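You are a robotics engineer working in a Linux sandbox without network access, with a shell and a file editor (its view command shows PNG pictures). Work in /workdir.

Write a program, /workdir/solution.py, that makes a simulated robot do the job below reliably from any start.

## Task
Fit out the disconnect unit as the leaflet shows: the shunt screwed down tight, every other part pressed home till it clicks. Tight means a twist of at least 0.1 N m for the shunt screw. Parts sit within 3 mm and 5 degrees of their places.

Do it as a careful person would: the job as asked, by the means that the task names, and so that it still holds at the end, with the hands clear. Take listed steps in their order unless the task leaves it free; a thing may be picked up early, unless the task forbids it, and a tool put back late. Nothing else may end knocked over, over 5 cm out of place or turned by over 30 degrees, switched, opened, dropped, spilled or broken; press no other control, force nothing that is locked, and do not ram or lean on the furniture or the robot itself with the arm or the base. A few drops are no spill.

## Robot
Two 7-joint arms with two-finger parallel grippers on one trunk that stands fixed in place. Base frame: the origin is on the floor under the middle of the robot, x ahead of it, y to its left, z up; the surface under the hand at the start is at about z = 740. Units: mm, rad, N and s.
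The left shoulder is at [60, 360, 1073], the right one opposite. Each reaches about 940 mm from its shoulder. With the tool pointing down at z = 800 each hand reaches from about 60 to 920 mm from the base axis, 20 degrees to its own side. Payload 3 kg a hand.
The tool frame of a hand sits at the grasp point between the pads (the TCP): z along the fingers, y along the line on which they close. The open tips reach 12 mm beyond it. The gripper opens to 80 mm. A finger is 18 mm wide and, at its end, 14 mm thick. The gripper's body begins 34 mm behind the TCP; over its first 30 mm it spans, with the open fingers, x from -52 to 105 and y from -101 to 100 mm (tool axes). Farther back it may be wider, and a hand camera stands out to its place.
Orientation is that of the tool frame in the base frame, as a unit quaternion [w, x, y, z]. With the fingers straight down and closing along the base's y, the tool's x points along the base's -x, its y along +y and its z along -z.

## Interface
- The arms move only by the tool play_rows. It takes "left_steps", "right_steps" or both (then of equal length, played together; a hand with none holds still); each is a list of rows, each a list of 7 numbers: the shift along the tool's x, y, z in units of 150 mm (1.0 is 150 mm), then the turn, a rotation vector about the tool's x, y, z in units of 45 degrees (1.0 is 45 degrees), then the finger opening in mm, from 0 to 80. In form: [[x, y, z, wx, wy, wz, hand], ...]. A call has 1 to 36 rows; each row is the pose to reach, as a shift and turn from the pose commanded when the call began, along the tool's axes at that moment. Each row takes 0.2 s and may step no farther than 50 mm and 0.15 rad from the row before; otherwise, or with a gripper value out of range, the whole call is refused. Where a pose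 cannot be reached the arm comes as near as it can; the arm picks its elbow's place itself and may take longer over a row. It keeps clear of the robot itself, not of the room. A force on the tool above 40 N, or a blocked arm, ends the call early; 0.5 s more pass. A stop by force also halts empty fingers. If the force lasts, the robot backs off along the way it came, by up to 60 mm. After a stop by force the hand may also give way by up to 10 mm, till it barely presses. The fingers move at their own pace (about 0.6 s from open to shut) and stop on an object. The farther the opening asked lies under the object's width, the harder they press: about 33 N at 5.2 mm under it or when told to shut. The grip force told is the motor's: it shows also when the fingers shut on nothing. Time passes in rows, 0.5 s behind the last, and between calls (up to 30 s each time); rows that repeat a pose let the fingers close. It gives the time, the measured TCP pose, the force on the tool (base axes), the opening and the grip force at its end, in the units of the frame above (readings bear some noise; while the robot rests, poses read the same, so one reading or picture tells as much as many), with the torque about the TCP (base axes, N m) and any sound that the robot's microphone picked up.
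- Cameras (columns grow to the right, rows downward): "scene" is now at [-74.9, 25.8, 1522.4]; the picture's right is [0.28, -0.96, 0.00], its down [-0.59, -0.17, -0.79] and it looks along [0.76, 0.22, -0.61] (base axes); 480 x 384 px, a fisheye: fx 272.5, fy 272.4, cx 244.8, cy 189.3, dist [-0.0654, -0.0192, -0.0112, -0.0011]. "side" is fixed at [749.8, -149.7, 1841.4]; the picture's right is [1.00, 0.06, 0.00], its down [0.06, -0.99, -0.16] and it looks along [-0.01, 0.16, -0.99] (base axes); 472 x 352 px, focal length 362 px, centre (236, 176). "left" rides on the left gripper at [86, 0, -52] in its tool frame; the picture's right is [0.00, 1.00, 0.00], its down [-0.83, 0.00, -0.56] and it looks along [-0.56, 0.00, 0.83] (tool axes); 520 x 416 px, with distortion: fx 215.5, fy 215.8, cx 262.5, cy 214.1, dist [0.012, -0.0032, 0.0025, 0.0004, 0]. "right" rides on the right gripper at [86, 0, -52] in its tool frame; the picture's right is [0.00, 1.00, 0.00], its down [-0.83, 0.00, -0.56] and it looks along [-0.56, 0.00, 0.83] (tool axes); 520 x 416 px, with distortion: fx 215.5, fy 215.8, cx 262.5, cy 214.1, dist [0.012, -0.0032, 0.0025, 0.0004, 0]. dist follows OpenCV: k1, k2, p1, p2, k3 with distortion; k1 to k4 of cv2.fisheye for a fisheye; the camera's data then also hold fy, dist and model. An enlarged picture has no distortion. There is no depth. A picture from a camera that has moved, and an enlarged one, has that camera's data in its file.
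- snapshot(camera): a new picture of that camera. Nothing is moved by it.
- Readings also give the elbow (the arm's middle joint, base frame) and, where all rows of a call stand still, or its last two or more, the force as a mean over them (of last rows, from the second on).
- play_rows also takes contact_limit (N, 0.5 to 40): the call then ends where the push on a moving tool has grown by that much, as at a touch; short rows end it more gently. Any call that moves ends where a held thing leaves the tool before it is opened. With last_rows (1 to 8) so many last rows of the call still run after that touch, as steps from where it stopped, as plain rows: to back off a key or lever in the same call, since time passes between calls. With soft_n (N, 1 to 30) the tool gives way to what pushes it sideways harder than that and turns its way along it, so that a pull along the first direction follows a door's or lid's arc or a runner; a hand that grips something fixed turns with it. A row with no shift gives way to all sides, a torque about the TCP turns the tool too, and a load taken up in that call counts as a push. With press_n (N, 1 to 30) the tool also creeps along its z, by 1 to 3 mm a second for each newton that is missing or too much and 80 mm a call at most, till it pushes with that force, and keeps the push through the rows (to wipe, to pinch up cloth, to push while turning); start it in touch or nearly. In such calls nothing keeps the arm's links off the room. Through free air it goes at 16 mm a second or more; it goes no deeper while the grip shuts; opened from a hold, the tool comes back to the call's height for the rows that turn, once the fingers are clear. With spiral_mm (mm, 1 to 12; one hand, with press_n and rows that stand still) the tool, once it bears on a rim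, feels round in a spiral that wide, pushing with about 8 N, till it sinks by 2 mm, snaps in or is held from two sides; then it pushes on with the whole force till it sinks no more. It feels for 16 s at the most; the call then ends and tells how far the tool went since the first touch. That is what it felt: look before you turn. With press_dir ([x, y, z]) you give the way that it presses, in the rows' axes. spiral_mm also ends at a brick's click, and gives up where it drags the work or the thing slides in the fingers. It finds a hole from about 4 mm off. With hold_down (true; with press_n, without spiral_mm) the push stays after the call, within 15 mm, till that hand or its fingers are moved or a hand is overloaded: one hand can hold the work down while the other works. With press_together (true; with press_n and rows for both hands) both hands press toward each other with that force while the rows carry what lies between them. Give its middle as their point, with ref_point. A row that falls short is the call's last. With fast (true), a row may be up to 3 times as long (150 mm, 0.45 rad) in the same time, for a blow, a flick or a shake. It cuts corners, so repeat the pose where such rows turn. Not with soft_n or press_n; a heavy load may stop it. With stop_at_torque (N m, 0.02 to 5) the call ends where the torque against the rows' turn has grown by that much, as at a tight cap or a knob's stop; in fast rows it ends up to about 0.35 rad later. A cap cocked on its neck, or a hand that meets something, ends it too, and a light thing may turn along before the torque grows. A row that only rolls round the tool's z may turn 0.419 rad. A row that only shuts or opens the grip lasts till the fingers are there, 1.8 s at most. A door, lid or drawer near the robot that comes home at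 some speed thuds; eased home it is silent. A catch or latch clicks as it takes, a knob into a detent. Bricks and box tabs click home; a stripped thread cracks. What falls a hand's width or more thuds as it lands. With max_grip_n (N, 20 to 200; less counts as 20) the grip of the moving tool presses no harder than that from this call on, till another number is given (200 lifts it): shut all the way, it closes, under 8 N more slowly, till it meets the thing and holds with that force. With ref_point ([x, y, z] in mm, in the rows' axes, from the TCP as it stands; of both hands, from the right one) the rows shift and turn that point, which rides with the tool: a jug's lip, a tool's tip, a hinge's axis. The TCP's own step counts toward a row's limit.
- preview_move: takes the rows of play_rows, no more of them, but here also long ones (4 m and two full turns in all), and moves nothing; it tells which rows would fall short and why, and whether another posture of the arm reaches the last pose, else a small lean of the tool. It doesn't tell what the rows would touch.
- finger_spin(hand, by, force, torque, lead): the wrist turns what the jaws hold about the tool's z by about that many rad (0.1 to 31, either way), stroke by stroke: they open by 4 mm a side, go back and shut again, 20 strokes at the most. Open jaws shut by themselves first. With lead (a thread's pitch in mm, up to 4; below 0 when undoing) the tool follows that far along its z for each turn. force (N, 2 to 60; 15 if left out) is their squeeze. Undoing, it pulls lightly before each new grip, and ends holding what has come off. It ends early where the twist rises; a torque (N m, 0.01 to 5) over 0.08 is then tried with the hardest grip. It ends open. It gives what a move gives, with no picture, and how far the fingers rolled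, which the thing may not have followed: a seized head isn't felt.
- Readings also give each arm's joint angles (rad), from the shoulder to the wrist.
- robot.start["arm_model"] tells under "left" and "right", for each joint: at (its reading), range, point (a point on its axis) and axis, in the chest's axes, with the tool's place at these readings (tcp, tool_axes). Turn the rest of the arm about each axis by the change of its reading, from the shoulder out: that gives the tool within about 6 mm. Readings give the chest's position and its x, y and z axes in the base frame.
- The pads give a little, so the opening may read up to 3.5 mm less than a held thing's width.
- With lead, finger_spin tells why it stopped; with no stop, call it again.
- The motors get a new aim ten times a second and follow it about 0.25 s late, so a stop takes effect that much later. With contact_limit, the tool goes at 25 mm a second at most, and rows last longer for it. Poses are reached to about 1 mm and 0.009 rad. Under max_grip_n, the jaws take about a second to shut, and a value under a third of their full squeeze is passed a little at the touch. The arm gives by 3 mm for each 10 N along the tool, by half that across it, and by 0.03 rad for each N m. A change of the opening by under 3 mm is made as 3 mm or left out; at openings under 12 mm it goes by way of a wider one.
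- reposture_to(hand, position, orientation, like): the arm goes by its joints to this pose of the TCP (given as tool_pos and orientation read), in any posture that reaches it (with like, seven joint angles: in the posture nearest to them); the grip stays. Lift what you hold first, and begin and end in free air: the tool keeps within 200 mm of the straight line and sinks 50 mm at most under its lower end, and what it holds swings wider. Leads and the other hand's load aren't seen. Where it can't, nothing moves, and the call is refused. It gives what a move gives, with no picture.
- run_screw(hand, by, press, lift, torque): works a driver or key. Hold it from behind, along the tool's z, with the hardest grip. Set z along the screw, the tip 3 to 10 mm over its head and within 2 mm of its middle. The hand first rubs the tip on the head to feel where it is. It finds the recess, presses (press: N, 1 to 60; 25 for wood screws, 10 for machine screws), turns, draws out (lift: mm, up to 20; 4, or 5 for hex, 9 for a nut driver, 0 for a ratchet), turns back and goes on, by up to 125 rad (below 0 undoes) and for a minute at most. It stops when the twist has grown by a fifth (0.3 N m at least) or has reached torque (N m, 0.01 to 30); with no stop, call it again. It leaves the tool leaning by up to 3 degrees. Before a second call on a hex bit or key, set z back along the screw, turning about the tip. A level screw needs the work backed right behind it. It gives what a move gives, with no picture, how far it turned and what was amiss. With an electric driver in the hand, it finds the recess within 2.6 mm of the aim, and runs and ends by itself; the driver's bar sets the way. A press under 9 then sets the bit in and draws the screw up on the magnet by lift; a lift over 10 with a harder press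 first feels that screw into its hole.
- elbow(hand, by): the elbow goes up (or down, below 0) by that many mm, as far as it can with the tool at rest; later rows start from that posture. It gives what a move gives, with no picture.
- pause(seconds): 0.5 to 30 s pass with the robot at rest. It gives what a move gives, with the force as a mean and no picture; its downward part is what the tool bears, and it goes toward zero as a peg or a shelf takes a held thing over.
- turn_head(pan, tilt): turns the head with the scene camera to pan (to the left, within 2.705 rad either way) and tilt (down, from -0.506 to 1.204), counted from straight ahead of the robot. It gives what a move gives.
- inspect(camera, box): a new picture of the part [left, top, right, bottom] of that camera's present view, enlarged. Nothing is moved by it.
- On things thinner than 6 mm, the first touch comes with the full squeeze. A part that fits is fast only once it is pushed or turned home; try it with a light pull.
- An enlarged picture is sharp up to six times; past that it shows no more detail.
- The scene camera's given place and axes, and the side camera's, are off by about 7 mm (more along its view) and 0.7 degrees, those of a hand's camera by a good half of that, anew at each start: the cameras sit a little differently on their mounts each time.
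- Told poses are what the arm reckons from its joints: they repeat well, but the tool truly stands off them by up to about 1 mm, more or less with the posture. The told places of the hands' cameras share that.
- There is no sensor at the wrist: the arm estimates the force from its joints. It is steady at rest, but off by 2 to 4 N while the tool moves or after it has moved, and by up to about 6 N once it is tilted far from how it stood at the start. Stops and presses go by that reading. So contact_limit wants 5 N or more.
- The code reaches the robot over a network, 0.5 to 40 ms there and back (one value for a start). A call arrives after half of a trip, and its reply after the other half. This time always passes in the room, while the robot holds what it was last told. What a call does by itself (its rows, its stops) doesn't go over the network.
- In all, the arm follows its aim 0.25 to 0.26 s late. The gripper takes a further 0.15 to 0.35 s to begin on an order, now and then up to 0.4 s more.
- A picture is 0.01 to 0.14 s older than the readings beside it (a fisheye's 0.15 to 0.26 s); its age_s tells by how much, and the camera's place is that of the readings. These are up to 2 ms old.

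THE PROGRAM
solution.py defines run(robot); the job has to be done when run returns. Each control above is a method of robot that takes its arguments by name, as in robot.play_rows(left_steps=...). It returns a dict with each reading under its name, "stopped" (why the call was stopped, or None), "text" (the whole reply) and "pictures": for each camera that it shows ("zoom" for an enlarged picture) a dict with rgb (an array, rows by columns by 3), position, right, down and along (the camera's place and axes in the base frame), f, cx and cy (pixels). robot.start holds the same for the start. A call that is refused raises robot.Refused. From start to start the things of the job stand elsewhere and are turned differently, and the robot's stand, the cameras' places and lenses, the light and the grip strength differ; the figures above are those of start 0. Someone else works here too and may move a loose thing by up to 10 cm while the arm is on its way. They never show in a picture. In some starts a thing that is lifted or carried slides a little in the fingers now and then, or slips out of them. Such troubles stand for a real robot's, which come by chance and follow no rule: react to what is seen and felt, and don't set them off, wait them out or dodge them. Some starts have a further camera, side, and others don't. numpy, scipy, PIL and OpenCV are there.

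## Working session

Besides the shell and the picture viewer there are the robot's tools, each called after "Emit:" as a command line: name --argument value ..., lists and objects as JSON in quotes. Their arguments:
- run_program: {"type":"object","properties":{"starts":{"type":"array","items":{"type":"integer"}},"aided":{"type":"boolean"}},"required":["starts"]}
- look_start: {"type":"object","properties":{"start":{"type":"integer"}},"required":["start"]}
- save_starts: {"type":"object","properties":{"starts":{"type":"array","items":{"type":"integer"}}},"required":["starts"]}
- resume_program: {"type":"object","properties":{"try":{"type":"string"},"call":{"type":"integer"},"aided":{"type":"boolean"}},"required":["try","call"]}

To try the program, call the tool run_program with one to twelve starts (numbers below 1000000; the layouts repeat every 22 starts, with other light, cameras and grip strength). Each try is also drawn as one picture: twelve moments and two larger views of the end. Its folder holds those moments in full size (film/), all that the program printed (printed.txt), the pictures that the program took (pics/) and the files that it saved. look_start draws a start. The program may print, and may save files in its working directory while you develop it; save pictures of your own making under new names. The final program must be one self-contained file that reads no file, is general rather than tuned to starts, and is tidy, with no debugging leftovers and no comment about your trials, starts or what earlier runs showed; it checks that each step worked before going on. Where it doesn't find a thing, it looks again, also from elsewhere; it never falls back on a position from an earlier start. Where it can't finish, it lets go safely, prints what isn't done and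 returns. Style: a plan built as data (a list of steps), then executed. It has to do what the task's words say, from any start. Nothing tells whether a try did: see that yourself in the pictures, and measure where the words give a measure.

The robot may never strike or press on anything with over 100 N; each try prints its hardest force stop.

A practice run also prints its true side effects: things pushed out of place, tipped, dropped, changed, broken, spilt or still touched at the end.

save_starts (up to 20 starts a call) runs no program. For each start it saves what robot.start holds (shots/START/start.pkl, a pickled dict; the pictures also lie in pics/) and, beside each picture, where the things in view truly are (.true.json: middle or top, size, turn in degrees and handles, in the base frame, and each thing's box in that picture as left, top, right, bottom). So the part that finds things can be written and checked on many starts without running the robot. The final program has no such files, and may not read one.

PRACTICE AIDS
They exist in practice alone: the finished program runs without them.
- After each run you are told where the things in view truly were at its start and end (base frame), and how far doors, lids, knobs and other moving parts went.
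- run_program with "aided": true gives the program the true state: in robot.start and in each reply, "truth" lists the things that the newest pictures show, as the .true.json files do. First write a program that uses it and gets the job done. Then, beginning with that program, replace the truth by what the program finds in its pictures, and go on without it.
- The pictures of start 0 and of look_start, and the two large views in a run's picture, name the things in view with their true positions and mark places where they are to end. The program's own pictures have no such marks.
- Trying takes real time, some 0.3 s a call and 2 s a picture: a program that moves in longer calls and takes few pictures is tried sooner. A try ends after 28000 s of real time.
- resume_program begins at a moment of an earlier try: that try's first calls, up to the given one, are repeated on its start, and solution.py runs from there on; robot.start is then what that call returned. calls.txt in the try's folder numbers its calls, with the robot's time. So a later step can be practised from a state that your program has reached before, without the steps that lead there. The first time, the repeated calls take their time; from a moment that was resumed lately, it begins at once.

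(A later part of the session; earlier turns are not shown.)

View /workdir/view/m1.png

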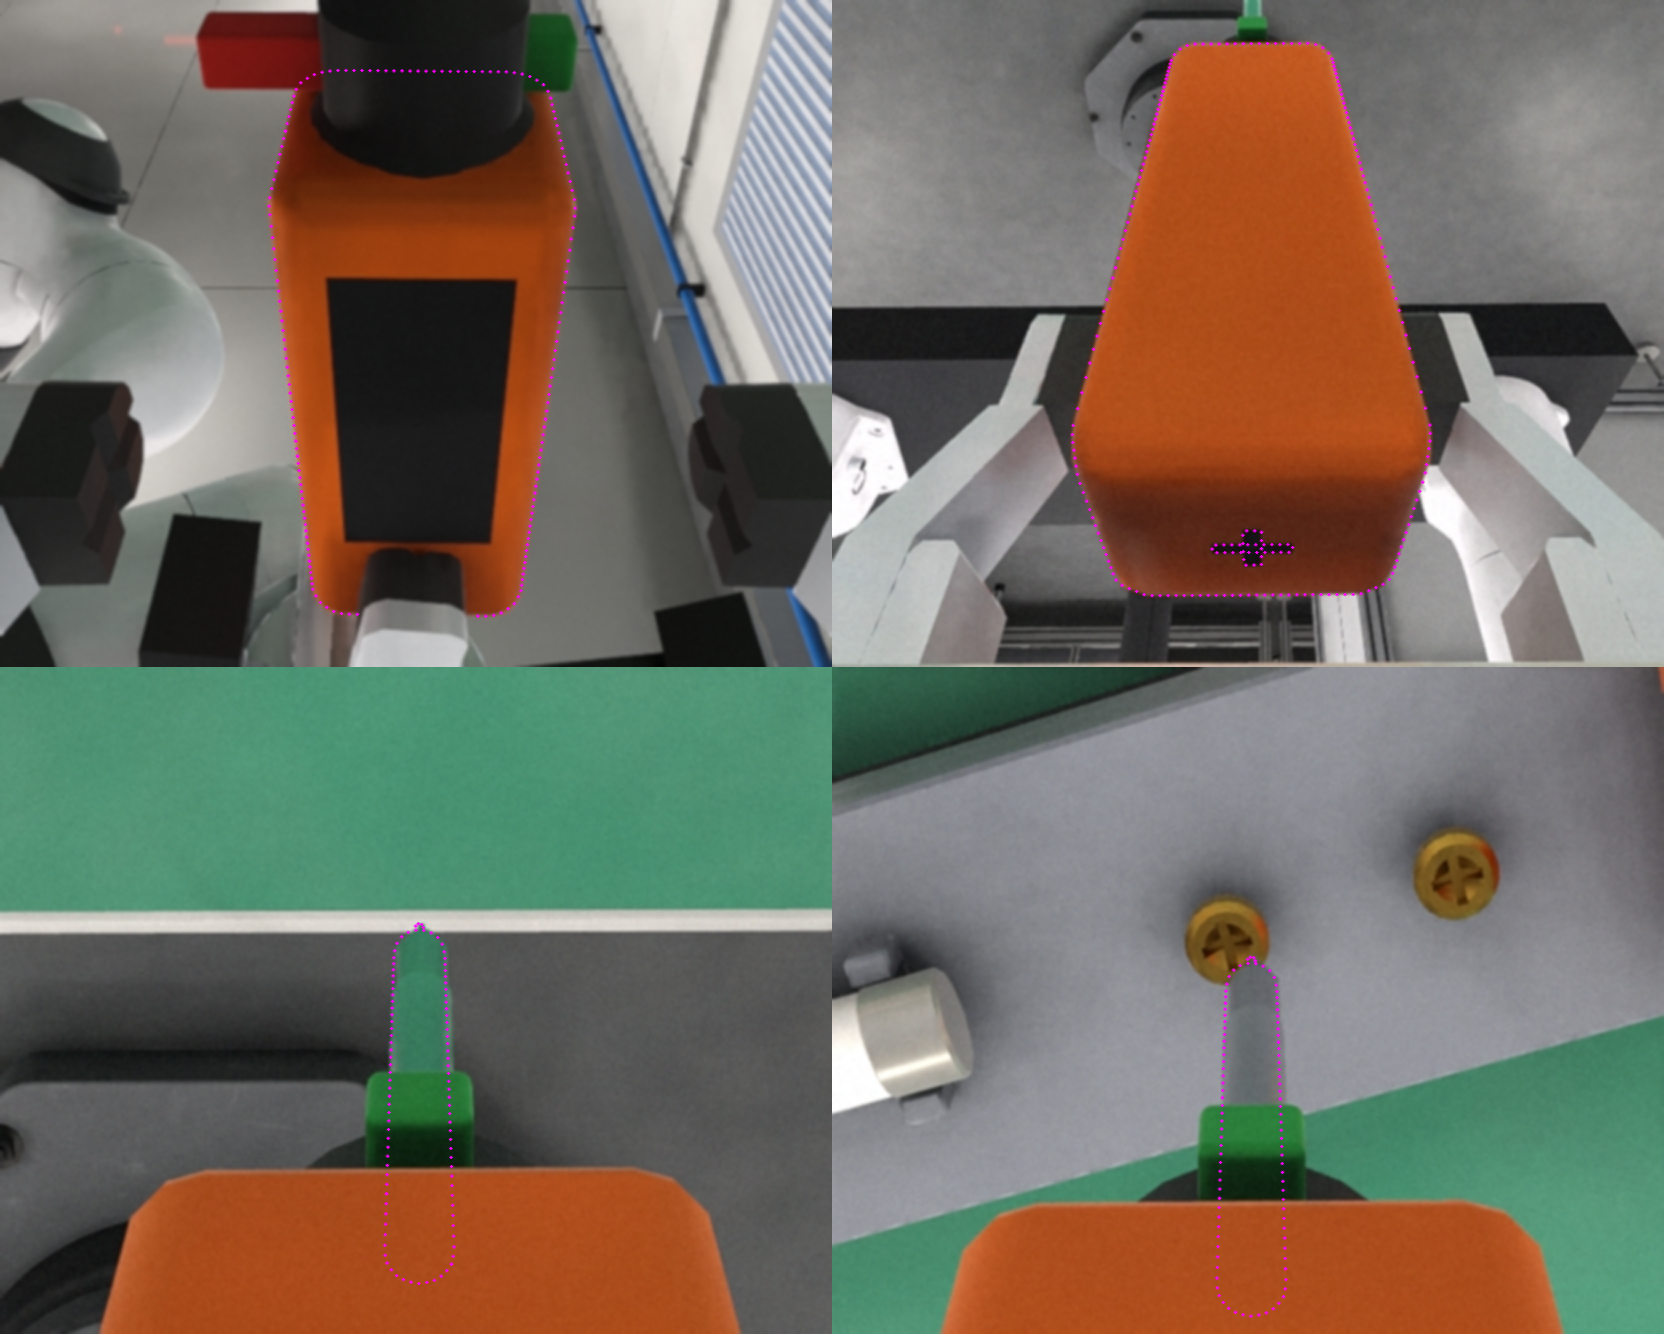

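```bash
cd /workdir && ls -la . src dev runs && wc -l src/*.py dev/*.py
```

```text
.:
total 100
drwxr-xr-x 10 agent agent  4096 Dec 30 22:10 .
drwxr-xr-x 22 root  root   4096 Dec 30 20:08 ..
drwxr-xr-x  2 agent agent  4096 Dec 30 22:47 __pycache__
-rwxr-xr-x  1 agent agent   165 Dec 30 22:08 build.sh
drwxr-xr-x  2 agent agent  4096 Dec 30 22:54 dev
drwxr-xr-x  2 agent agent  4096 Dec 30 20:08 pics
drwxr-xr-x 21 agent agent  4096 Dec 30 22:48 runs
drwxr-xr-x 42 agent agent  4096 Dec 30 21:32 shots
-rw-r--r--  1 agent agent 51454 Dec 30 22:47 solution.py
drwxr-xr-x  2 agent agent  4096 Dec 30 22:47 src
drwxr-xr-x  3 agent agent  4096 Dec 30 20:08 start0
drwxr-xr-x  2 agent agent  4096 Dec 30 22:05 view

dev:
total 136
drwxr-xr-x  2 agent agent 4096 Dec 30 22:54 .
drwxr-xr-x 10 agent agent 4096 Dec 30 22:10 ..
-rw-r--r--  1 agent agent  620 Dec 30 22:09 draw.py
-rw-r--r--  1 agent agent 5969 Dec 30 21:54 fit0.py
-rw-r--r--  1 agent agent 2240 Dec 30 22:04 g_fing.py
-rw-r--r--  1 agent agent 3631 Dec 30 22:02 g_parts.py
-rw-r--r--  1 agent agent 2597 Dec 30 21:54 g_unit.py
-rw-r--r--  1 agent agent 1191 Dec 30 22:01 g_unit2.py
-rw-r--r--  1 agent agent 2412 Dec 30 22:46 h.py
-rw-r--r--  1 agent agent 1723 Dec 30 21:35 lay.py
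-rw-r--r--  1 agent agent 3363 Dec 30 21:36 lib0.py
-rw-r--r--  1 agent agent  634 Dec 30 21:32 mont.py
-rw-r--r--  1 agent agent  378 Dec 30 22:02 mounts.pkl
-rw-r--r--  1 agent agent 2125 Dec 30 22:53 mounts2.pkl
-rw-r--r--  1 agent agent  625 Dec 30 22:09 o1.py
-rw-r--r--  1 agent agent  727 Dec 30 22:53 o10.py
-rw-r--r--  1 agent agent 1775 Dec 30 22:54 o11.py
-rw-r--r--  1 agent agent  229 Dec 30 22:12 o2.py
-rw-r--r--  1 agent agent 1220 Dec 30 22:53 o3.py
-rw-r--r--  1 agent agent 1462 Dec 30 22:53 o4.py
-rw-r--r--  1 agent agent 1456 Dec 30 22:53 o4b.py
-rw-r--r--  1 agent agent 1291 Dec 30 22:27 o5.py
-rw-r--r--  1 agent agent 2049 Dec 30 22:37 o6.py
-rw-r--r--  1 agent agent  644 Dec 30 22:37 o7.py
-rw-r--r--  1 agent agent 2062 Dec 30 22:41 o8.py
-rw-r--r--  1 agent agent 1597 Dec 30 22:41 o9.py
-rw-r--r--  1 agent agent 1490 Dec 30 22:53 off.py
-rw-r--r--  1 agent agent  974 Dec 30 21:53 ortho.py
-rw-r--r--  1 agent agent  545 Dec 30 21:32 summ.py
-rw-r--r--  1 agent agent 2097 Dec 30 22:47 t1.py
-rw-r--r--  1 agent agent 1065 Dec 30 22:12 t_gather.py
-rw-r--r--  1 agent agent 2200 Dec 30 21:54 unit.pkl
-rw-r--r--  1 agent agent 2009 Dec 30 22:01 unit2.pkl

runs:
total 84
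drwxr-xr-x 21 agent agent 4096 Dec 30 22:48 .
drwxr-xr-x 10 agent agent 4096 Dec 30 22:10 ..
drwxr-xr-x  4 agent agent 4096 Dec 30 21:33 003_start1
drwxr-xr-x  4 agent agent 4096 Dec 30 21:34 004_start1
drwxr-xr-x  4 agent agent 4096 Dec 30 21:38 005_start1
drwxr-xr-x  4 agent agent 4096 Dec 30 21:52 006_start1
drwxr-xr-x  4 agent agent 4096 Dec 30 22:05 007_start1
drwxr-xr-x  4 agent agent 4096 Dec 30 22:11 008_start2
drwxr-xr-x  4 agent agent 4096 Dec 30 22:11 008_start3
drwxr-xr-x  4 agent agent 4096 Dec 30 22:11 008_start4
drwxr-xr-x  4 agent agent 4096 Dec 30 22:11 008_start5
drwxr-xr-x  4 agent agent 4096 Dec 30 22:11 008_start6
drwxr-xr-x  4 agent agent 4096 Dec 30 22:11 008_start7
drwxr-xr-x  4 agent agent 4096 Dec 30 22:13 009_start2
drwxr-xr-x  4 agent agent 4096 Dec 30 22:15 010_start3
drwxr-xr-x  4 agent agent 4096 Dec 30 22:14 010_start4
drwxr-xr-x  4 agent agent 4096 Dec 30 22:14 010_start5
drwxr-xr-x  4 agent agent 4096 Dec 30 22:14 010_start6
drwxr-xr-x  4 agent agent 4096 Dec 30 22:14 010_start7
drwxr-xr-x  4 agent agent 4096 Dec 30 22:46 011_start2
drwxr-xr-x  4 agent agent 4096 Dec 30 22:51 012_start2

src:
total 68
drwxr-xr-x  2 agent agent  4096 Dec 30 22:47 .
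drwxr-xr-x 10 agent agent  4096 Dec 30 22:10 ..
-rw-r--r--  1 agent agent  1774 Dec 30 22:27 0_head.py
-rw-r--r--  1 agent agent  8201 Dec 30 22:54 1_things.py
-rw-r--r--  1 agent agent 12416 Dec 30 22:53 2_vision.py
-rw-r--r--  1 agent agent  7424 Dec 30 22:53 3_arm.py
-rw-r--r--  1 agent agent 11782 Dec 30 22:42 4_bench.py
-rw-r--r--  1 agent agent  2994 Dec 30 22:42 5_steps.py
-rw-r--r--  1 agent agent  1716 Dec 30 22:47 6_driver.py
   71 src/0_head.py
  149 src/1_things.py
  225 src/2_vision.py
  144 src/3_arm.py
  202 src/4_bench.py
   76 src/5_steps.py
   40 src/6_driver.py
   10 dev/draw.py
  105 dev/fit0.py
   29 dev/g_fing.py
   33 dev/g_parts.py
   32 dev/g_unit.py
   17 dev/g_unit2.py
   42 dev/h.py
   31 dev/lay.py
   60 dev/lib0.py
   12 dev/mont.py
   14 dev/o1.py
    9 dev/o10.py
   28 dev/o11.py
    5 dev/o2.py
   26 dev/o3.py
   34 dev/o4.py
   34 dev/o4b.py
   20 dev/o5.py
   29 dev/o6.py
    8 dev/o7.py
   29 dev/o8.py
   30 dev/o9.py
   27 dev/off.py
   15 dev/ortho.py
   10 dev/summ.py
   40 dev/t1.py
   26 dev/t_gather.py
 1662 total
```

```bash
cd /workdir && cat src/0_head.py src/1_things.py
```

```text
"""Fits out the disconnect unit as its leaflet shows.

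Things are found by fitting their outlines to the hand cameras' pictures. The job is the list PLAN at the end.
Units: mm, degrees, N. A pose is a 4 x 4 matrix.
"""
import itertools
from collections import namedtuple
from dataclasses import dataclass

import cv2
import numpy as np
from numpy.linalg import inv, norm
from scipy.optimize import least_squares
from scipy.spatial.transform import Rotation


class Trouble(Exception):
    """A step cannot be finished."""


# ---------------------------------------------------------------- poses

def shift(x=0.0, y=0.0, z=0.0):
    pose = np.eye(4)
    pose[:3, 3] = x, y, z
    return pose


def turn(x=0.0, y=0.0, z=0.0):
    """The turn by this rotation vector."""
    pose = np.eye(4)
    pose[:3, :3] = cv2.Rodrigues(np.radians([x, y, z], dtype=float))[0]
    return pose


def offset(six):
    return shift(*six[:3]) @ turn(*six[3:6])


def difference(a, b):
    """The shift and turn that lead from pose a to pose b, in the axes of a."""
    step = inv(a) @ b
    return np.r_[step[:3, 3], Rotation.from_matrix(step[:3, :3]).as_rotvec(degrees=True)]


def carry(pose, points):
    return np.asarray(points, float) @ pose[:3, :3].T + pose[:3, 3]


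def raised(pose, by):
    return shift(z=by) @ pose


def distance(a, b):
    return norm(a[:3, 3] - b[:3, 3])


def heading(pose):
    """How far the pose's y axis is turned about the vertical."""
    return np.degrees(np.arctan2(-pose[0, 1], pose[1, 1]))


def wrap(angle, middle=0.0):
    return (angle - middle + 180) % 360 - 180 + middle


def pointing(yaw, tilt):
    """Fingers down, turned by yaw, then tilted about their closing line so that the camera rises."""
    return turn(z=yaw) @ turn(y=180 + tilt)


# ---------------------------------------------------------------- what the things look like

# How a colour differs from its surroundings, in red, green and blue.
TINTS = {"dark": (-1, -1, -1), "white": (1, 1, 1), "orange": (1, -0.2, -0.8), "red": (1, -1, 0), "blue": (-1, 0, 1),
         "yellow": (0.5, 0.5, -1), "copper": (1, -0.8, -0.2), "brown": (1, -1, -0.3), "window": (-1, 0.2, 0.8)}
# The least and greatest hue (degrees) and saturation that a colour may show.
HUES = {"orange": (8, 44, 0.5, 1), "red": (-25, 12, 0.45, 1), "blue": (195, 245, 0.4, 1),
        "yellow": (28, 68, 0.35, 1), "copper": (2, 42, 0.3, 1), "brown": (2, 50, 0.25, 1),
        "white": (-60, 300, 0, 0.25)}

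# A convex piece of a thing. One with no colour only hides other pieces and is in the hand's way.
Solid = namedtuple("Solid", "colour corners")


def ring(width, depth, radius):
    if not radius:
        return np.array([[width, depth], [-width, depth], [-width, -depth], [width, -depth]]) / 2
    angles = (np.arange(4)[:, None] + np.linspace(0, 1, 5)).ravel() * np.pi / 2
    signs = np.repeat([[1, 1], [-1, 1], [-1, -1], [1, -1]], 5, axis=0)
    return signs * (np.array([width, depth]) / 2 - 0.999 * radius) + 0.999 * radius * np.c_[np.cos(angles), np.sin(angles)]


def block(colour, x, y, width, depth, low, high, radius=0.0, bevel=0.0):
    layers = [(low, 0.0), (high - bevel, 0.0)] + [(high, bevel)] * (bevel > 0)
    rings = [(ring(width - 2 * less, depth - 2 * less, radius - less) + (x, y), z) for z, less in dict.fromkeys(layers)]
    return Solid(colour, np.vstack([np.c_[points, np.full(len(points), z)] for points, z in rings]))


def mark(colour, x, y, width, depth, z, radius=0.0):
    return block(colour, x, y, width, depth, z, z, radius)


def roll(colour, start, end, diameter):
    """A cylinder along x."""
    return Solid(colour, block(colour, 0, 0, diameter, diameter, start, end, diameter / 2).corners[:, [2, 0, 1]])


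def relay_socket(colour, x, y):
    slots = [(0, 8, 6.7, 1.7), (0, -8, 1.7, 6.7), (8, 0, 1.7, 6.7), (-8, 0, 1.7, 6.7)]
    return [block(colour, x, y, 31.2, 31.2, 36, 48, 2.5)] + [mark("dark", x + a, y + b, w, d, 48) for a, b, w, d in slots]


def blade_socket(colour, x, y):
    return [block(colour, x, y, 13.3, 34.2, 36, 47, 2)] + [mark("dark", x, y + b, 1.7, 8.5, 47) for b in (-7.3, 7.3)]


def relay(colour):
    return [block(colour, 0, 0, 27.6, 27.6, 2.8, 24.6, 1.8, 0.8), mark("dark", 0, -10.5, 15.8, 2.9, 24.6),
            block(None, 0, 0, 28, 28, 0, 2.8)]


def blade_fuse(colour):
    return [block(colour, 0, 0, 9.2, 29.4, 16.2, 18.6, 0.7), block(colour, 0, 0, 8.4, 27, 0, 16.2, 1)]


@dataclass
class Kind:
    """A kind of thing. Its frame has z up, with the origin under its middle, on the face that it rests on."""
    solids: list
    colour: str             # a colour that it shows ...
    spot: tuple             # ... at this point
    rest: float = 0.0       # height of the origin over the bench, where it is laid out
    symmetry: int = 180     # the least turn about z after which it looks the same
    foot: float = 0.0       # how far its pins reach under the origin
    grips: tuple = ()       # (yaw of the hand, width between the jaws, best height of the pads)
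    side: str = "right"     # the hand that takes it
    clear: bool = False     # whether it can be seen through
    stand: tuple = ()       # the solids of what it is laid out on


TRAY = (block(None, 0, 0, 70, 56, -18, 0),)
KINDS = {
    "unit": Kind(
        relay_socket("orange", -88, 30) + relay_socket("white", -42, 30)
        + blade_socket("red", -92, -28) + blade_socket("blue", -62, -28)
        + [mark("white", 25, 37, 56, 17, 45.4, 2), block(None, 25, 37, 56, 17, 36, 45.3)]
        + [mark("dark", 25 + a, 37, 3.2, 3.2, 45.4, 1.6) for a in (-17, 17)]
        + [block("white", 5, -37, 80.2, 26.2, 36, 51.3, 2), block("orange", 84, 0, 32.1, 54.1, 36, 75.3, 3),
           block("white", 10, 0, 62, 21.8, 36, 40.6, 1), block(None, 0, 0, 226, 116, 6, 36),
           block(None, 0, 0, 276, 140, 0, 6), block(None, 0, 0, 268, 24, 6, 32)]
        + [block(None, 10 + a, 0, 16, 22, 40.6, 57) for a in (-23, 23)],
        "blue", (-62, -28, 47), symmetry=360),
    "shunt": Kind(
        [block("copper", 0, 0, 71.9, 17.9, 0, 6.6, 0.5), block("dark", 0, 0, 18, 17.6, 6.6, 18.4)]
        + [block("copper", a, 0, 4, 17.9, 6.6, 18.6, 0.3) for a in (-11, 11)],
        "copper", (18, 0, 6.6), grips=((90, 26, 17), (0, 18, 15))),
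    "screw": Kind(
        [block("yellow", 0, 0, 10.8, 10.8, 0, 4, 5.4, 0.8)], "yellow", (0, 0, 4), rest=26, symmetry=1, foot=12,
        stand=(block(None, 0, 0, 60, 60, -26, -8),)),
    "cartridge fuse": Kind(
        [roll("white", -13.5, -4, 13.8), roll("white", 4, 13.5, 13.8), roll(None, -25.5, -14, 14), roll(None, 14, 25.5, 14)],
        "white", (9, 0, 7), rest=31, foot=7, grips=((0, 14, 3),),
        stand=(block(None, 0, 0, 80, 56, -31, -13), block(None, -18, 0, 7, 26, -13, -1), block(None, 18, 0, 7, 26, -13, -1))),
    "resistor": Kind(
        [block("yellow", 0, 0, 50, 14.4, 0.3, 14.3, 1, 0.7)],
        "yellow", (0, 0, 14), rest=18, foot=8, grips=((90, 50, 11), (0, 14, 11)), side="left", stand=TRAY),
    "white relay": Kind(relay("white"), "white", (10, 0, 24.6), rest=18, symmetry=360, foot=11,
                        grips=((90, 28, 16), (0, 28, 16)), side="left", stand=TRAY),
    "orange relay": Kind(relay("orange"), "orange", (10, 0, 24.6), rest=18, symmetry=360, foot=11,
                         grips=((90, 28, 16), (0, 28, 16)), side="left", stand=TRAY),
    "blue fuse": Kind(blade_fuse("blue"), "blue", (0, 0, 18.6), rest=18, foot=10,
                      grips=((90, 9, 13), (0, 29, 13)), side="left", stand=TRAY),
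    "red fuse": Kind(blade_fuse("red"), "red", (0, 0, 18.6), rest=18, foot=10,
                     grips=((90, 9, 13), (0, 29, 13)), side="left", stand=TRAY),
    "cover": Kind(
        [block("dark", -4.3, 0, 55.2, 13.6, 48.6, 70, 3, 2.5), mark("orange", 84, 0, 40.6, 62.6, 48.5, 2),
         mark("window", 84, 0, 25.4, 47.4, 48.3, 1), mark("yellow", -70.4, -48, 60.2, 12.2, 48.8),
         block(None, 0, 0, 230, 120, 0, 48)],
        "yellow", (-70, -48, 49), symmetry=360, grips=((0, 14, 62), (90, 56, 62)), side="left", clear=True),
    "service plug": Kind(
        [block("orange", 0, 0, 34, 56, 0, 10.7, 4, 0.8), block("orange", 0, 0, 13, 46.2, 10.7, 30.2, 3, 2)],
        "orange", (0, 0, 30), rest=26.8, foot=23, grips=((90, 13, 23), (0, 46, 23)),
        stand=(block(None, 0, 0, 60, 56, -27, -9),)),
    "driver": Kind(
        [block("orange", 0, 0, 41.8, 41.8, 116, 219.5, 5.6, 3), block(None, 0, 0, 24, 24, 88, 116),
         block(None, 0, 0, 6, 6, 0, 88)],
        "orange", (0, 0, 219), rest=6, symmetry=90, grips=((90, 42, 203), (0, 42, 203))),
    "block": Kind(
        [block("brown", 0, 0, 105, 70, 0, 70), mark("dark", 0, 0, 9, 9, 70, 4.5)], "brown", (25, 0, 70)),
}


def kind_of(name):
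    return KINDS[name.rstrip(" 12")]


def hand_boxes(opening):
    """Five steps of each finger, then the body, its knob, the wrist and the camera, as opposite corners in the tool frame."""
    finger = np.array([[[-9, 0, -6], [9, 14.4, 10.5]], [[-9, 8, -10], [9, 16.4, -6]], [[-9.5, 10, -15], [9.5, 19, -10]],
                       [[-10, 12, -21], [10, 22.5, -15]], [[-11, 14, -34], [11, 29, -21]]])
    finger[:, :, 1] += opening / 2
    return np.vstack([finger, np.sort(finger * [1, -1, 1], axis=1),
                      [[[-26, -102, -48], [26, 102, -34]], [[-32, -102, -100], [32, 102, -48]],
                       [[-52, -15, -68], [-26, 15, -34]], [[-60, -60, -270], [60, 60, -100]],
                       [[26, -16, -80], [105, 16, -34]]]])


def finger_solids(opening):
    """The pads and their backings, as the hand's camera sees them."""
    pad = block("dark", 0, 4.55, 18, 8.9, -5.15, 9.3).corners
    backing = block("white", 9, 11.55, 0, 5, -6.1, 9.45).corners
    return [Solid(colour, (corners + [0, opening / 2, 0]) * [1, sign, 1])
            for sign in (1, -1) for colour, corners in (("dark", pad), ("white", backing))]


def boxes_of(solids):
    return np.array([[solid.corners.min(0), solid.corners.max(0)] for solid in solids])
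```

```bash
cd /workdir && cat src/2_vision.py
```

```text
# ---------------------------------------------------------------- seeing

# Points on a thing's outline: in its frame, in the picture, their outward normals there, and their tints.
Outline = namedtuple("Outline", "points pixels normals tints")
# Solids to be fitted to a picture, and the (pose, boxes) of other things that may hide them.
Sight = namedtuple("Sight", "picture solids screens")


class Picture:
    """An enlarged picture, with the tool's pose and the jaws' opening at the time."""

    def __init__(self, data, arm):
        self.image = cv2.GaussianBlur(data["rgb"].astype(np.float32), (0, 0), 0.8)
        self.focal, self.centre = data["f"], np.array([data["cx"], data["cy"]])
        self.tool, self.opening, self.arm = arm.pose, arm.opening, arm

    @property
    def camera(self):
        return self.tool @ self.arm.mount

    def pixels(self, points):
        """Where points of the camera's frame appear."""
        return self.focal * points[..., :2] / points[..., 2:] + self.centre

    def shows(self, pixels, margin=5):
        return ((pixels > margin) & (pixels < np.array(self.image.shape[1::-1]) - margin)).all(-1)

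    def scale(self, point):
        """Pixels for each mm at a point of the base frame."""
        return self.focal / max(carry(inv(self.camera), point)[2], 30)

    def mask(self, colour):
        hue, saturation, value = cv2.split(cv2.cvtColor(self.image / 255, cv2.COLOR_RGB2HSV))
        hue = wrap(hue, 120)
        low, high, pale, deep = HUES[colour]
        bright = np.median(value) * (1.05 if colour == "white" else 0.35)
        return (hue >= low) & (hue <= high) & (saturation >= pale) & (saturation <= deep) & (value > min(bright, 0.85))


def camera_pose(data):
    pose = shift(*data["position"])
    pose[:3, :3] = Rotation.from_matrix(np.c_[data["right"], data["down"], data["along"]]).as_matrix()
    return pose


def ray_entries(eye, points, boxes):
    """For each ray from the eye through a point, and each box: where it enters (1 is at the point), or infinity."""
    ways = points - eye
    ways = np.where(abs(ways) < 1e-9, 1e-9, ways)[:, None]
    a, b = (boxes[:, 0] - eye) / ways, (boxes[:, 1] - eye) / ways
    first, last = np.minimum(a, b).max(2), np.maximum(a, b).min(2)
    return np.where((first < last) & (last > 0), first, np.inf)


def outline(sight, view, spacing=5.0, margin=5):
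    """The visible outline of the solids, to within margin of the picture's rim; view is their pose in the camera's frame."""
    picture, pieces = sight.picture, []
    for index, solid in enumerate(sight.solids):
        ahead = carry(view, solid.corners)
        if solid.colour is None or ahead[:, 2].min() < 5:
            continue
        flat = picture.pixels(ahead)
        start = cv2.convexHull(flat.astype(np.float32), returnPoints=False)[:, 0]
        end = np.roll(start, -1)
        sides = flat[end] - flat[start]
        lengths = norm(sides, axis=1) + 1e-9
        count = int(np.clip(lengths.sum() / spacing, 10, 400))
        along = (np.arange(count) + 0.5) / count * lengths.sum()
        k = np.searchsorted(np.cumsum(lengths), along)
        left = ((np.cumsum(lengths)[k] - along) / lengths[k])[:, None]
        pieces.append(np.c_[solid.corners[start[k]] * left + solid.corners[end[k]] * (1 - left),
                            sides[k, ::-1] * [1, -1] / lengths[k, None],
                            np.tile(TINTS[solid.colour] / norm(TINTS[solid.colour]), (count, 1)), np.full(count, index)])
    table = np.vstack(pieces + [np.zeros((0, 9))])
    table = table[picture.shows(picture.pixels(carry(view, table[:, :3])), margin)]
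    ahead, normals, owner = carry(view, table[:, :3]), table[:, 3:5], table[:, 8].astype(int)
    boxes = boxes_of(sight.solids)
    bulky = (boxes[:, 1] - boxes[:, 0]).min(1) > 0
    colours = np.array([str(solid.colour) for solid in sight.solids])
    others = bulky & (owner[:, None] != np.arange(len(boxes)))
    alike = others & bulky[owner, None] & (colours[owner, None] == colours)
    hidden, back = np.zeros(len(table), bool), inv(view)
    for aside in (-2.0, 2.5):
        beside = ahead + np.c_[normals * aside * ahead[:, 2:] / picture.focal, np.zeros(len(table))]
        entries = ray_entries(back[:3, 3], carry(back, beside), boxes)
        hidden |= (others & (entries < 1 - 1.2 / ahead[:, 2:])).any(1) | (aside > 0) & (alike & np.isfinite(entries)).any(1)
        for pose, screen in sight.screens:
            into = inv(pose) @ picture.camera
            hidden |= (ray_entries(into[:3, 3], carry(into, beside), screen) < 1).any(1)
    return Outline(table[~hidden, :3], picture.pixels(ahead[~hidden]), normals[~hidden], table[~hidden, 5:8])


def find_edges(picture, line, reach):
    """The edge of the right tint within reach (pixels) of each point of an outline, and how distinct it is (0 to 1)."""
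    steps = np.arange(-reach - 1, reach + 1.01, 0.5)
    profile = 0.0
    for aside in (-1.2, 0.0, 1.2):
        at = (line.pixels + aside * line.normals[:, ::-1] * [1, -1])[:, None] + steps[:, None] * line.normals[:, None]
        colours = cv2.remap(picture.image, at.astype(np.float32), None, cv2.INTER_LINEAR, borderMode=cv2.BORDER_REPLICATE)
        profile = profile + (colours * line.tints[:, None]).sum(2) / 3
    slope = profile[:, :-2] - profile[:, 2:]
    before, here, after = slope[:, :-2], slope[:, 1:-1], slope[:, 2:]
    merit = np.where((here >= before) & (here >= after), here * np.exp(-0.5 * (steps[2:-2] / reach) ** 2), -1.0)
    best = np.arange(len(merit)), merit.argmax(1)
    bend = np.minimum(before[best] - 2 * here[best] + after[best], -1e-6)
    found = steps[2:-2][best[1]] + 0.25 * np.clip((before[best] - after[best]) / bend, -2, 2)
    return line.pixels + found[:, None] * line.normals, np.clip((here[best] - 2) / 5, 0, 1) * (merit[best] > 0)


def fit(sights, views, spread, reaches=(3, 2, 1.2, 0.7, 0.5), start=None):
    """Adjusts some numbers, expected within spread of zero, till the outlines lie on the pictures' edges.

    views(numbers) gives each sight's pose in its camera's frame. Edges are sought within each of the reaches (mm) in turn.
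    Returns the numbers and the share of the outlines that was seen.
    """
    spread = np.maximum(spread, 1e-4)
    numbers, share = np.zeros(len(spread)) if start is None else np.array(start, float), 0.0
    for reach in reaches:
        seen = []
        for index, (sight, view) in enumerate(zip(sights, views(numbers))):
            line = outline(sight, view)
            if len(line.points):
                scale = sight.picture.focal / np.median(carry(view, line.points)[:, 2])
                seen.append((index, line, scale, *find_edges(sight.picture, line, max(2.0, reach * scale))))
        if sum(len(line.points) for _, line, *_ in seen) < 10:
            return numbers, 0.0

        def misses(values):
            poses = views(values)
            return np.concatenate([((sights[k].picture.pixels(carry(poses[k], line.points)) - edges) * line.normals).sum(1)
                                   / scale for k, line, scale, edges, _ in seen])

        distinct = np.concatenate([weights for *_, weights in seen])
        grain = np.concatenate([np.full(len(weights), 1 / scale) for _, _, scale, _, weights in seen])
        miss = misses(numbers)
        slopes = np.array([misses(numbers + 0.01 * unit) - miss for unit in np.eye(len(numbers))]).T / 0.01
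        change = np.zeros(len(numbers))
        for _ in range(6):
            weight = distinct / (1 + ((miss + slopes @ change) / np.maximum(0.3 * reach, 0.5 * grain)) ** 2) / (0.3 + grain) ** 2
            change = np.linalg.solve(slopes.T @ (slopes * weight[:, None]) + np.diag(spread ** -2.0),
                                     -slopes.T @ (weight * miss) - numbers / spread ** 2)
        numbers = numbers + change
        share = np.mean(distinct * (abs(miss + slopes @ change) < 0.3 + 0.7 * grain))
    return numbers, share


def fit_pose(sights, guess, spread, reaches=(3, 2, 1.2, 0.7, 0.5), about=None):
    """The pose near the guess that suits the pictures best; spread is in the axes of about, or else of the guess."""
    about = guess if about is None else about
    backs, rest = [inv(sight.picture.camera) @ about for sight in sights], inv(about) @ guess
    numbers, share = fit(sights, lambda six: [back @ offset(six) @ rest for back in backs], spread, reaches)
    return about @ offset(numbers) @ rest, share


class Contrast:
    """Tells how well an outline, moved about in a picture, meets edges there within about blur pixels."""

    def __init__(self, picture, blur):
        smooth = cv2.GaussianBlur(picture.image, (0, 0), blur)
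        level = smooth.max(2, keepdims=True) + 30
        self.slopes = np.stack([np.gradient(smooth, axis=axis) * blur / level for axis in (1, 0)], 2)
        self.picture = picture

    def rate(self, line, moves):
        if len(line.points) < 8:
            return np.zeros(len(moves))
        every = slice(None, None, 1 + len(line.points) // 150)
        at = line.pixels[every] + moves[:, None]
        inside = self.picture.shows(at, 1)
        at = np.rint(at * inside[..., None]).astype(int)
        wanted = -line.normals[every, :, None] * line.tints[every, None, :]
        return (np.tanh(np.einsum("mpac,pac->mp", self.slopes[at[..., 1], at[..., 0]], wanted) / 0.06) * inside).mean(1)


def align(sight, guess, radius):
    """The guess, shifted across the line of sight by up to radius (mm) to where its outline meets most edges."""
    picture = sight.picture
    view = inv(picture.camera) @ guess
    line = outline(sight, view, 3)
    if len(line.points) < 8:
        return guess
    scale = picture.focal / np.median(carry(view, line.points)[:, 2])
    grid = np.mgrid[-12:13, -12:13].reshape(2, -1).T * radius / 12
    rates = Contrast(picture, max(1.0, scale * radius / 10)).rate(line, grid * scale)
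    best = grid[(rates * (1 - 0.15 * (norm(grid, axis=1) / radius) ** 2)).argmax()]
    return shift(*picture.camera[:3, :2] @ best) @ guess


def search(picture, kind, attitudes, allowed, keep=6):
    """The likeliest poses of a thing in a picture, best first.

    attitudes: its possible poses when it is at x = y = 0, before a turn about the vertical. allowed tests places (n x 2).
    """
    sight, camera, found = Sight(picture, kind.solids, []), picture.camera, []
    back = inv(camera)
    rows, columns = np.nonzero(picture.mask(kind.colour))
    rays = np.c_[(np.c_[columns, rows] - picture.centre) / picture.focal, np.ones(len(rows))] @ camera[:3, :3].T
    in_tool = inv(picture.tool)
    behind_hand = ray_entries(carry(in_tool, camera[:3, 3]), carry(in_tool, camera[:3, 3] + rays), hand_boxes(picture.opening)[:-1])
    rays, contrast = rays[(rays[:, 2] < -0.3) & np.isinf(behind_hand).all(1)], None
    for attitude in attitudes:
        spot = carry(attitude, kind.spot)
        seeds = np.unique(np.rint((camera[:3, 3] + rays * (spot[2] - camera[2, 3]) / rays[:, 2:])[:, :2] / 2), axis=0) * 2
        seeds = seeds[allowed(seeds)]
        radius = max(norm(carry(attitude, solid.corners)[:, :2], axis=1).max() for solid in kind.solids if solid.colour)
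        upright = attitude[2, 2] > 0.99
        yaws = np.arange(0, kind.symmetry if upright else 360, min(10, np.degrees(3.5 / radius)))
        tiles = np.unique(seeds // 50, axis=0, return_inverse=True)[1].ravel()
        for tile in range(tiles.max() + 1 if len(seeds) else 0):
            places = np.c_[seeds[tiles == tile], np.full((tiles == tile).sum(), spot[2])]
            middle = places.mean(0)
            contrast = contrast or Contrast(picture, max(1.0, 1.3 * picture.scale(middle)))
            moves = picture.pixels(carry(back, places)) - picture.pixels(carry(back, middle))
            for yaw in yaws if len(places) > 3 else ():
                about_spot = turn(z=yaw) @ shift(*-spot) @ attitude
                rates = contrast.rate(outline(sight, back @ shift(*middle) @ about_spot, 3, -999), moves)
                found.append((rates.max(), shift(*places[rates.argmax()]) @ about_spot))
    best = []
    for rate, pose in sorted(found, key=lambda entry: -entry[0]):
        if len(best) < keep and rate > 0.2 and all(distance(pose, other) > 8 or kind.symmetry > 1
                                                   and norm(difference(other, pose)[3:]) > 25 for other in best):
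            best.append(pose)
    return best
```

```bash
cd /workdir && cat src/3_arm.py
```

```text
# ---------------------------------------------------------------- moving

PAD_DEPTH = 2.0         # from the tool point to the middle of the pads
LONGEST_STRETCH = 704   # from shoulder to wrist, a little short of a straight arm


def surface_points(boxes, spacing):
    points = []
    for low, high in boxes:
        grid = np.stack(np.meshgrid(*[np.linspace(a, b, int((b - a) / spacing) + 2) for a, b in zip(low, high)]), -1)
        points.append(grid[((grid == low) | (grid == high)).any(-1)])
    return np.vstack(points)


def clearance(points, columns):
    """The least gap between the points and things standing on the bench, given as (pose, boxes)."""
    least = np.inf
    for pose, boxes in columns:
        if pose[2, 2] < 0.9:
            corners = carry(pose, surface_points(boxes, 1e3))
            pose, boxes = np.eye(4), np.array([[corners.min(0), corners.max(0)]])
        local = carry(inv(pose), points)
        near = ((local < boxes[:, 1].max(0) + 40) & (local > boxes[:, 0].min(0) - [40, 40, np.inf])).all(1)
        if near.any():
            local = local[near, None]
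            outside = np.maximum(local - boxes[:, 1], boxes[:, 0] - [0, 0, np.inf] - local)
            least = min(least, (norm(np.maximum(outside, 0), axis=2) + np.minimum(outside.max(2), 0)).min())
    return min(least, 40.0)


class Arm:
    """One arm with its gripper and camera."""

    def __init__(self, robot, side):
        self.robot, self.side, self.sign = robot, side, 1 if side == "left" else -1
        self.read(robot.start)
        self.aim, self.jaws = self.pose, self.opening
        self.lens = robot.start["pictures"][side]
        self.told_mount = self.mount = inv(self.pose) @ camera_pose(self.lens)
        self.shoulder = (np.array(robot.start["chest position"])
                         + np.array(robot.start["arm_model"][side]["point"][0]) @ np.array(robot.start["chest axes"]))
        self.held = None    # the name of what the jaws hold ...
        self.hold = None    # ... and its pose in the tool frame

    def read(self, reply):
        w, x, y, z = reply[self.side + "_orientation"]
        self.pose = shift(*reply[self.side + "_tool_pos"])
        self.pose[:3, :3] = Rotation.from_quat([x, y, z, w]).as_matrix()
        self.force, self.opening = np.array(reply[self.side + "_wrist_force"]), reply[self.side + "_opening"]
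        self.reply = reply
        return reply

    def yaw(self, pose):
        """The heading of a pose, counted within the range that the wrist can turn through."""
        return wrap(heading(pose), -70 * self.sign)

    def slack(self, pose):
        """How far a pose lies inside what the arm can reach: mm of stretch or degrees of wrist turn, whichever is less."""
        flange = carry(pose, [0, 0, -207]) - self.shoulder
        along = flange @ pose[:3, 2]
        stretch = np.hypot(along, np.sqrt(flange @ flange - along ** 2) - 88)
        twist = self.sign * (np.degrees(np.arctan2(flange[1], flange[0])) - self.yaw(pose))
        return min(LONGEST_STRETCH - stretch, 2 * (204 - twist), 2 * (twist + 110))

    def between(self, start, goal, step):
        """Evenly spaced poses up to the goal, at most step mm and 7.5 degrees apart."""
        yaws = self.yaw(start), self.yaw(goal)
        first = turn(z=-yaws[0]) @ shift(*-start[:3, 3]) @ start
        lean = difference(first, turn(z=-yaws[1]) @ shift(*-goal[:3, 3]) @ goal)[3:]
        count = int(max(distance(start, goal) / step, (abs(yaws[1] - yaws[0]) + norm(lean)) / 7.5)) + 1
        return [shift(*(start[:3, 3] + part * (goal - start)[:3, 3])) @ turn(z=yaws[0] + part * (yaws[1] - yaws[0]))
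                @ first @ turn(*lean * part) for part in np.arange(1, count + 1) / count]

    def play(self, poses, **options):
        """Plays the poses as rows. Returns whether it got through them without a stop."""
        while poses:
            steps = [difference(self.aim, pose) for pose in poses[:36]]
            steps = list(itertools.takewhile(lambda step: norm(step[3:]) < 160, steps))
            rows = [[*map(float, step / [150, 150, 150, 45, 45, 45]), float(self.jaws)] for step in steps]
            self.read(self.robot.play_rows(**{self.side + "_steps": rows}, **options))
            if self.reply["stopped"]:
                self.aim = self.pose
                return False
            self.aim, poses = poses[len(rows) - 1], poses[len(rows):]
        return True

    def move(self, *goals, step=30.0):
        """Moves through free air, in straight lines."""
        poses = [self.aim]
        for goal in goals:
            poses += self.between(poses[-1], goal, step)
        if not self.play(poses[1:]):
            raise Trouble(f"the {self.side} arm was stopped: {self.reply['stopped']}")
        for _ in range(2):
            miss = difference(self.pose, goals[-1])
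            if norm(miss[:3]) < 1.6 and norm(miss[3:]) < 0.8:
                return
            self.aim = self.pose
            self.play(self.between(self.aim, goals[-1], step))
        if distance(self.pose, goals[-1]) > 3:
            self.aim = self.pose
            raise Trouble(f"the {self.side} arm fell short of its goal")

    def set_jaws(self, opening):
        self.jaws = float(np.clip(opening, 0, 80))
        self.play([self.aim] * 2)

    def feel_to(self, goal, force=7.0):
        """Moves slowly toward the goal till something is touched. Returns whether it got there."""
        return self.play(self.between(self.aim, goal, 4), contact_limit=force)

    def press(self, force, seconds, **options):
        """Presses straight down. Returns whether a click was heard."""
        self.play([self.aim] * int(5 * seconds), press_n=force, press_dir=[float(part) for part in -self.aim[2, :3]], **options)
        self.aim = self.pose
        return "snap" in self.reply["text"] or "click" in self.reply["text"]

    def look(self, points=None, margin=8.0):
        """A picture enlarged on these points of the base frame, or the whole view."""
        size = np.array(self.lens["rgb"].shape[1::-1], float)
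        low, high = np.zeros(2), size
        if points is not None:
            ahead = carry(inv(self.pose @ self.mount), np.reshape(points, (-1, 3)))
            depth = np.maximum(ahead[:, 2:], 20)
            pixels = self.lens["f"] * ahead[:, :2] / depth + (self.lens["cx"], self.lens["cy"])
            pad = self.lens["f"] * margin / depth + 3
            low, high = np.clip((pixels - pad).min(0), 0, size), np.clip((pixels + pad).max(0), 0, size)
            half = size * np.clip(((high - low) / size).max(), 1 / 6, 1) / 2
            middle = np.clip((low + high) / 2, half, size - half)
            low, high = middle - half, middle + half
        self.read(self.robot.inspect(camera=self.side, box=[int(round(edge)) for edge in (*low, *high)]))
        return Picture(self.reply["pictures"]["zoom"], self)

    def facing(self, point, away, yaw, tilt):
        """The tool's pose at which its camera looks at the point from so far away."""
        attitude = pointing(yaw, tilt)
        return shift(*(np.array(point) - carry(attitude @ self.mount, [0, 0, away]))) @ attitude

    def body_points(self, opening=None):
        """Points on the fingers and on the rest of the hand, in the tool frame."""
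        boxes = hand_boxes(self.jaws if opening is None else opening)
        return surface_points(boxes[:10], 5), surface_points(boxes[10:], 12)
```

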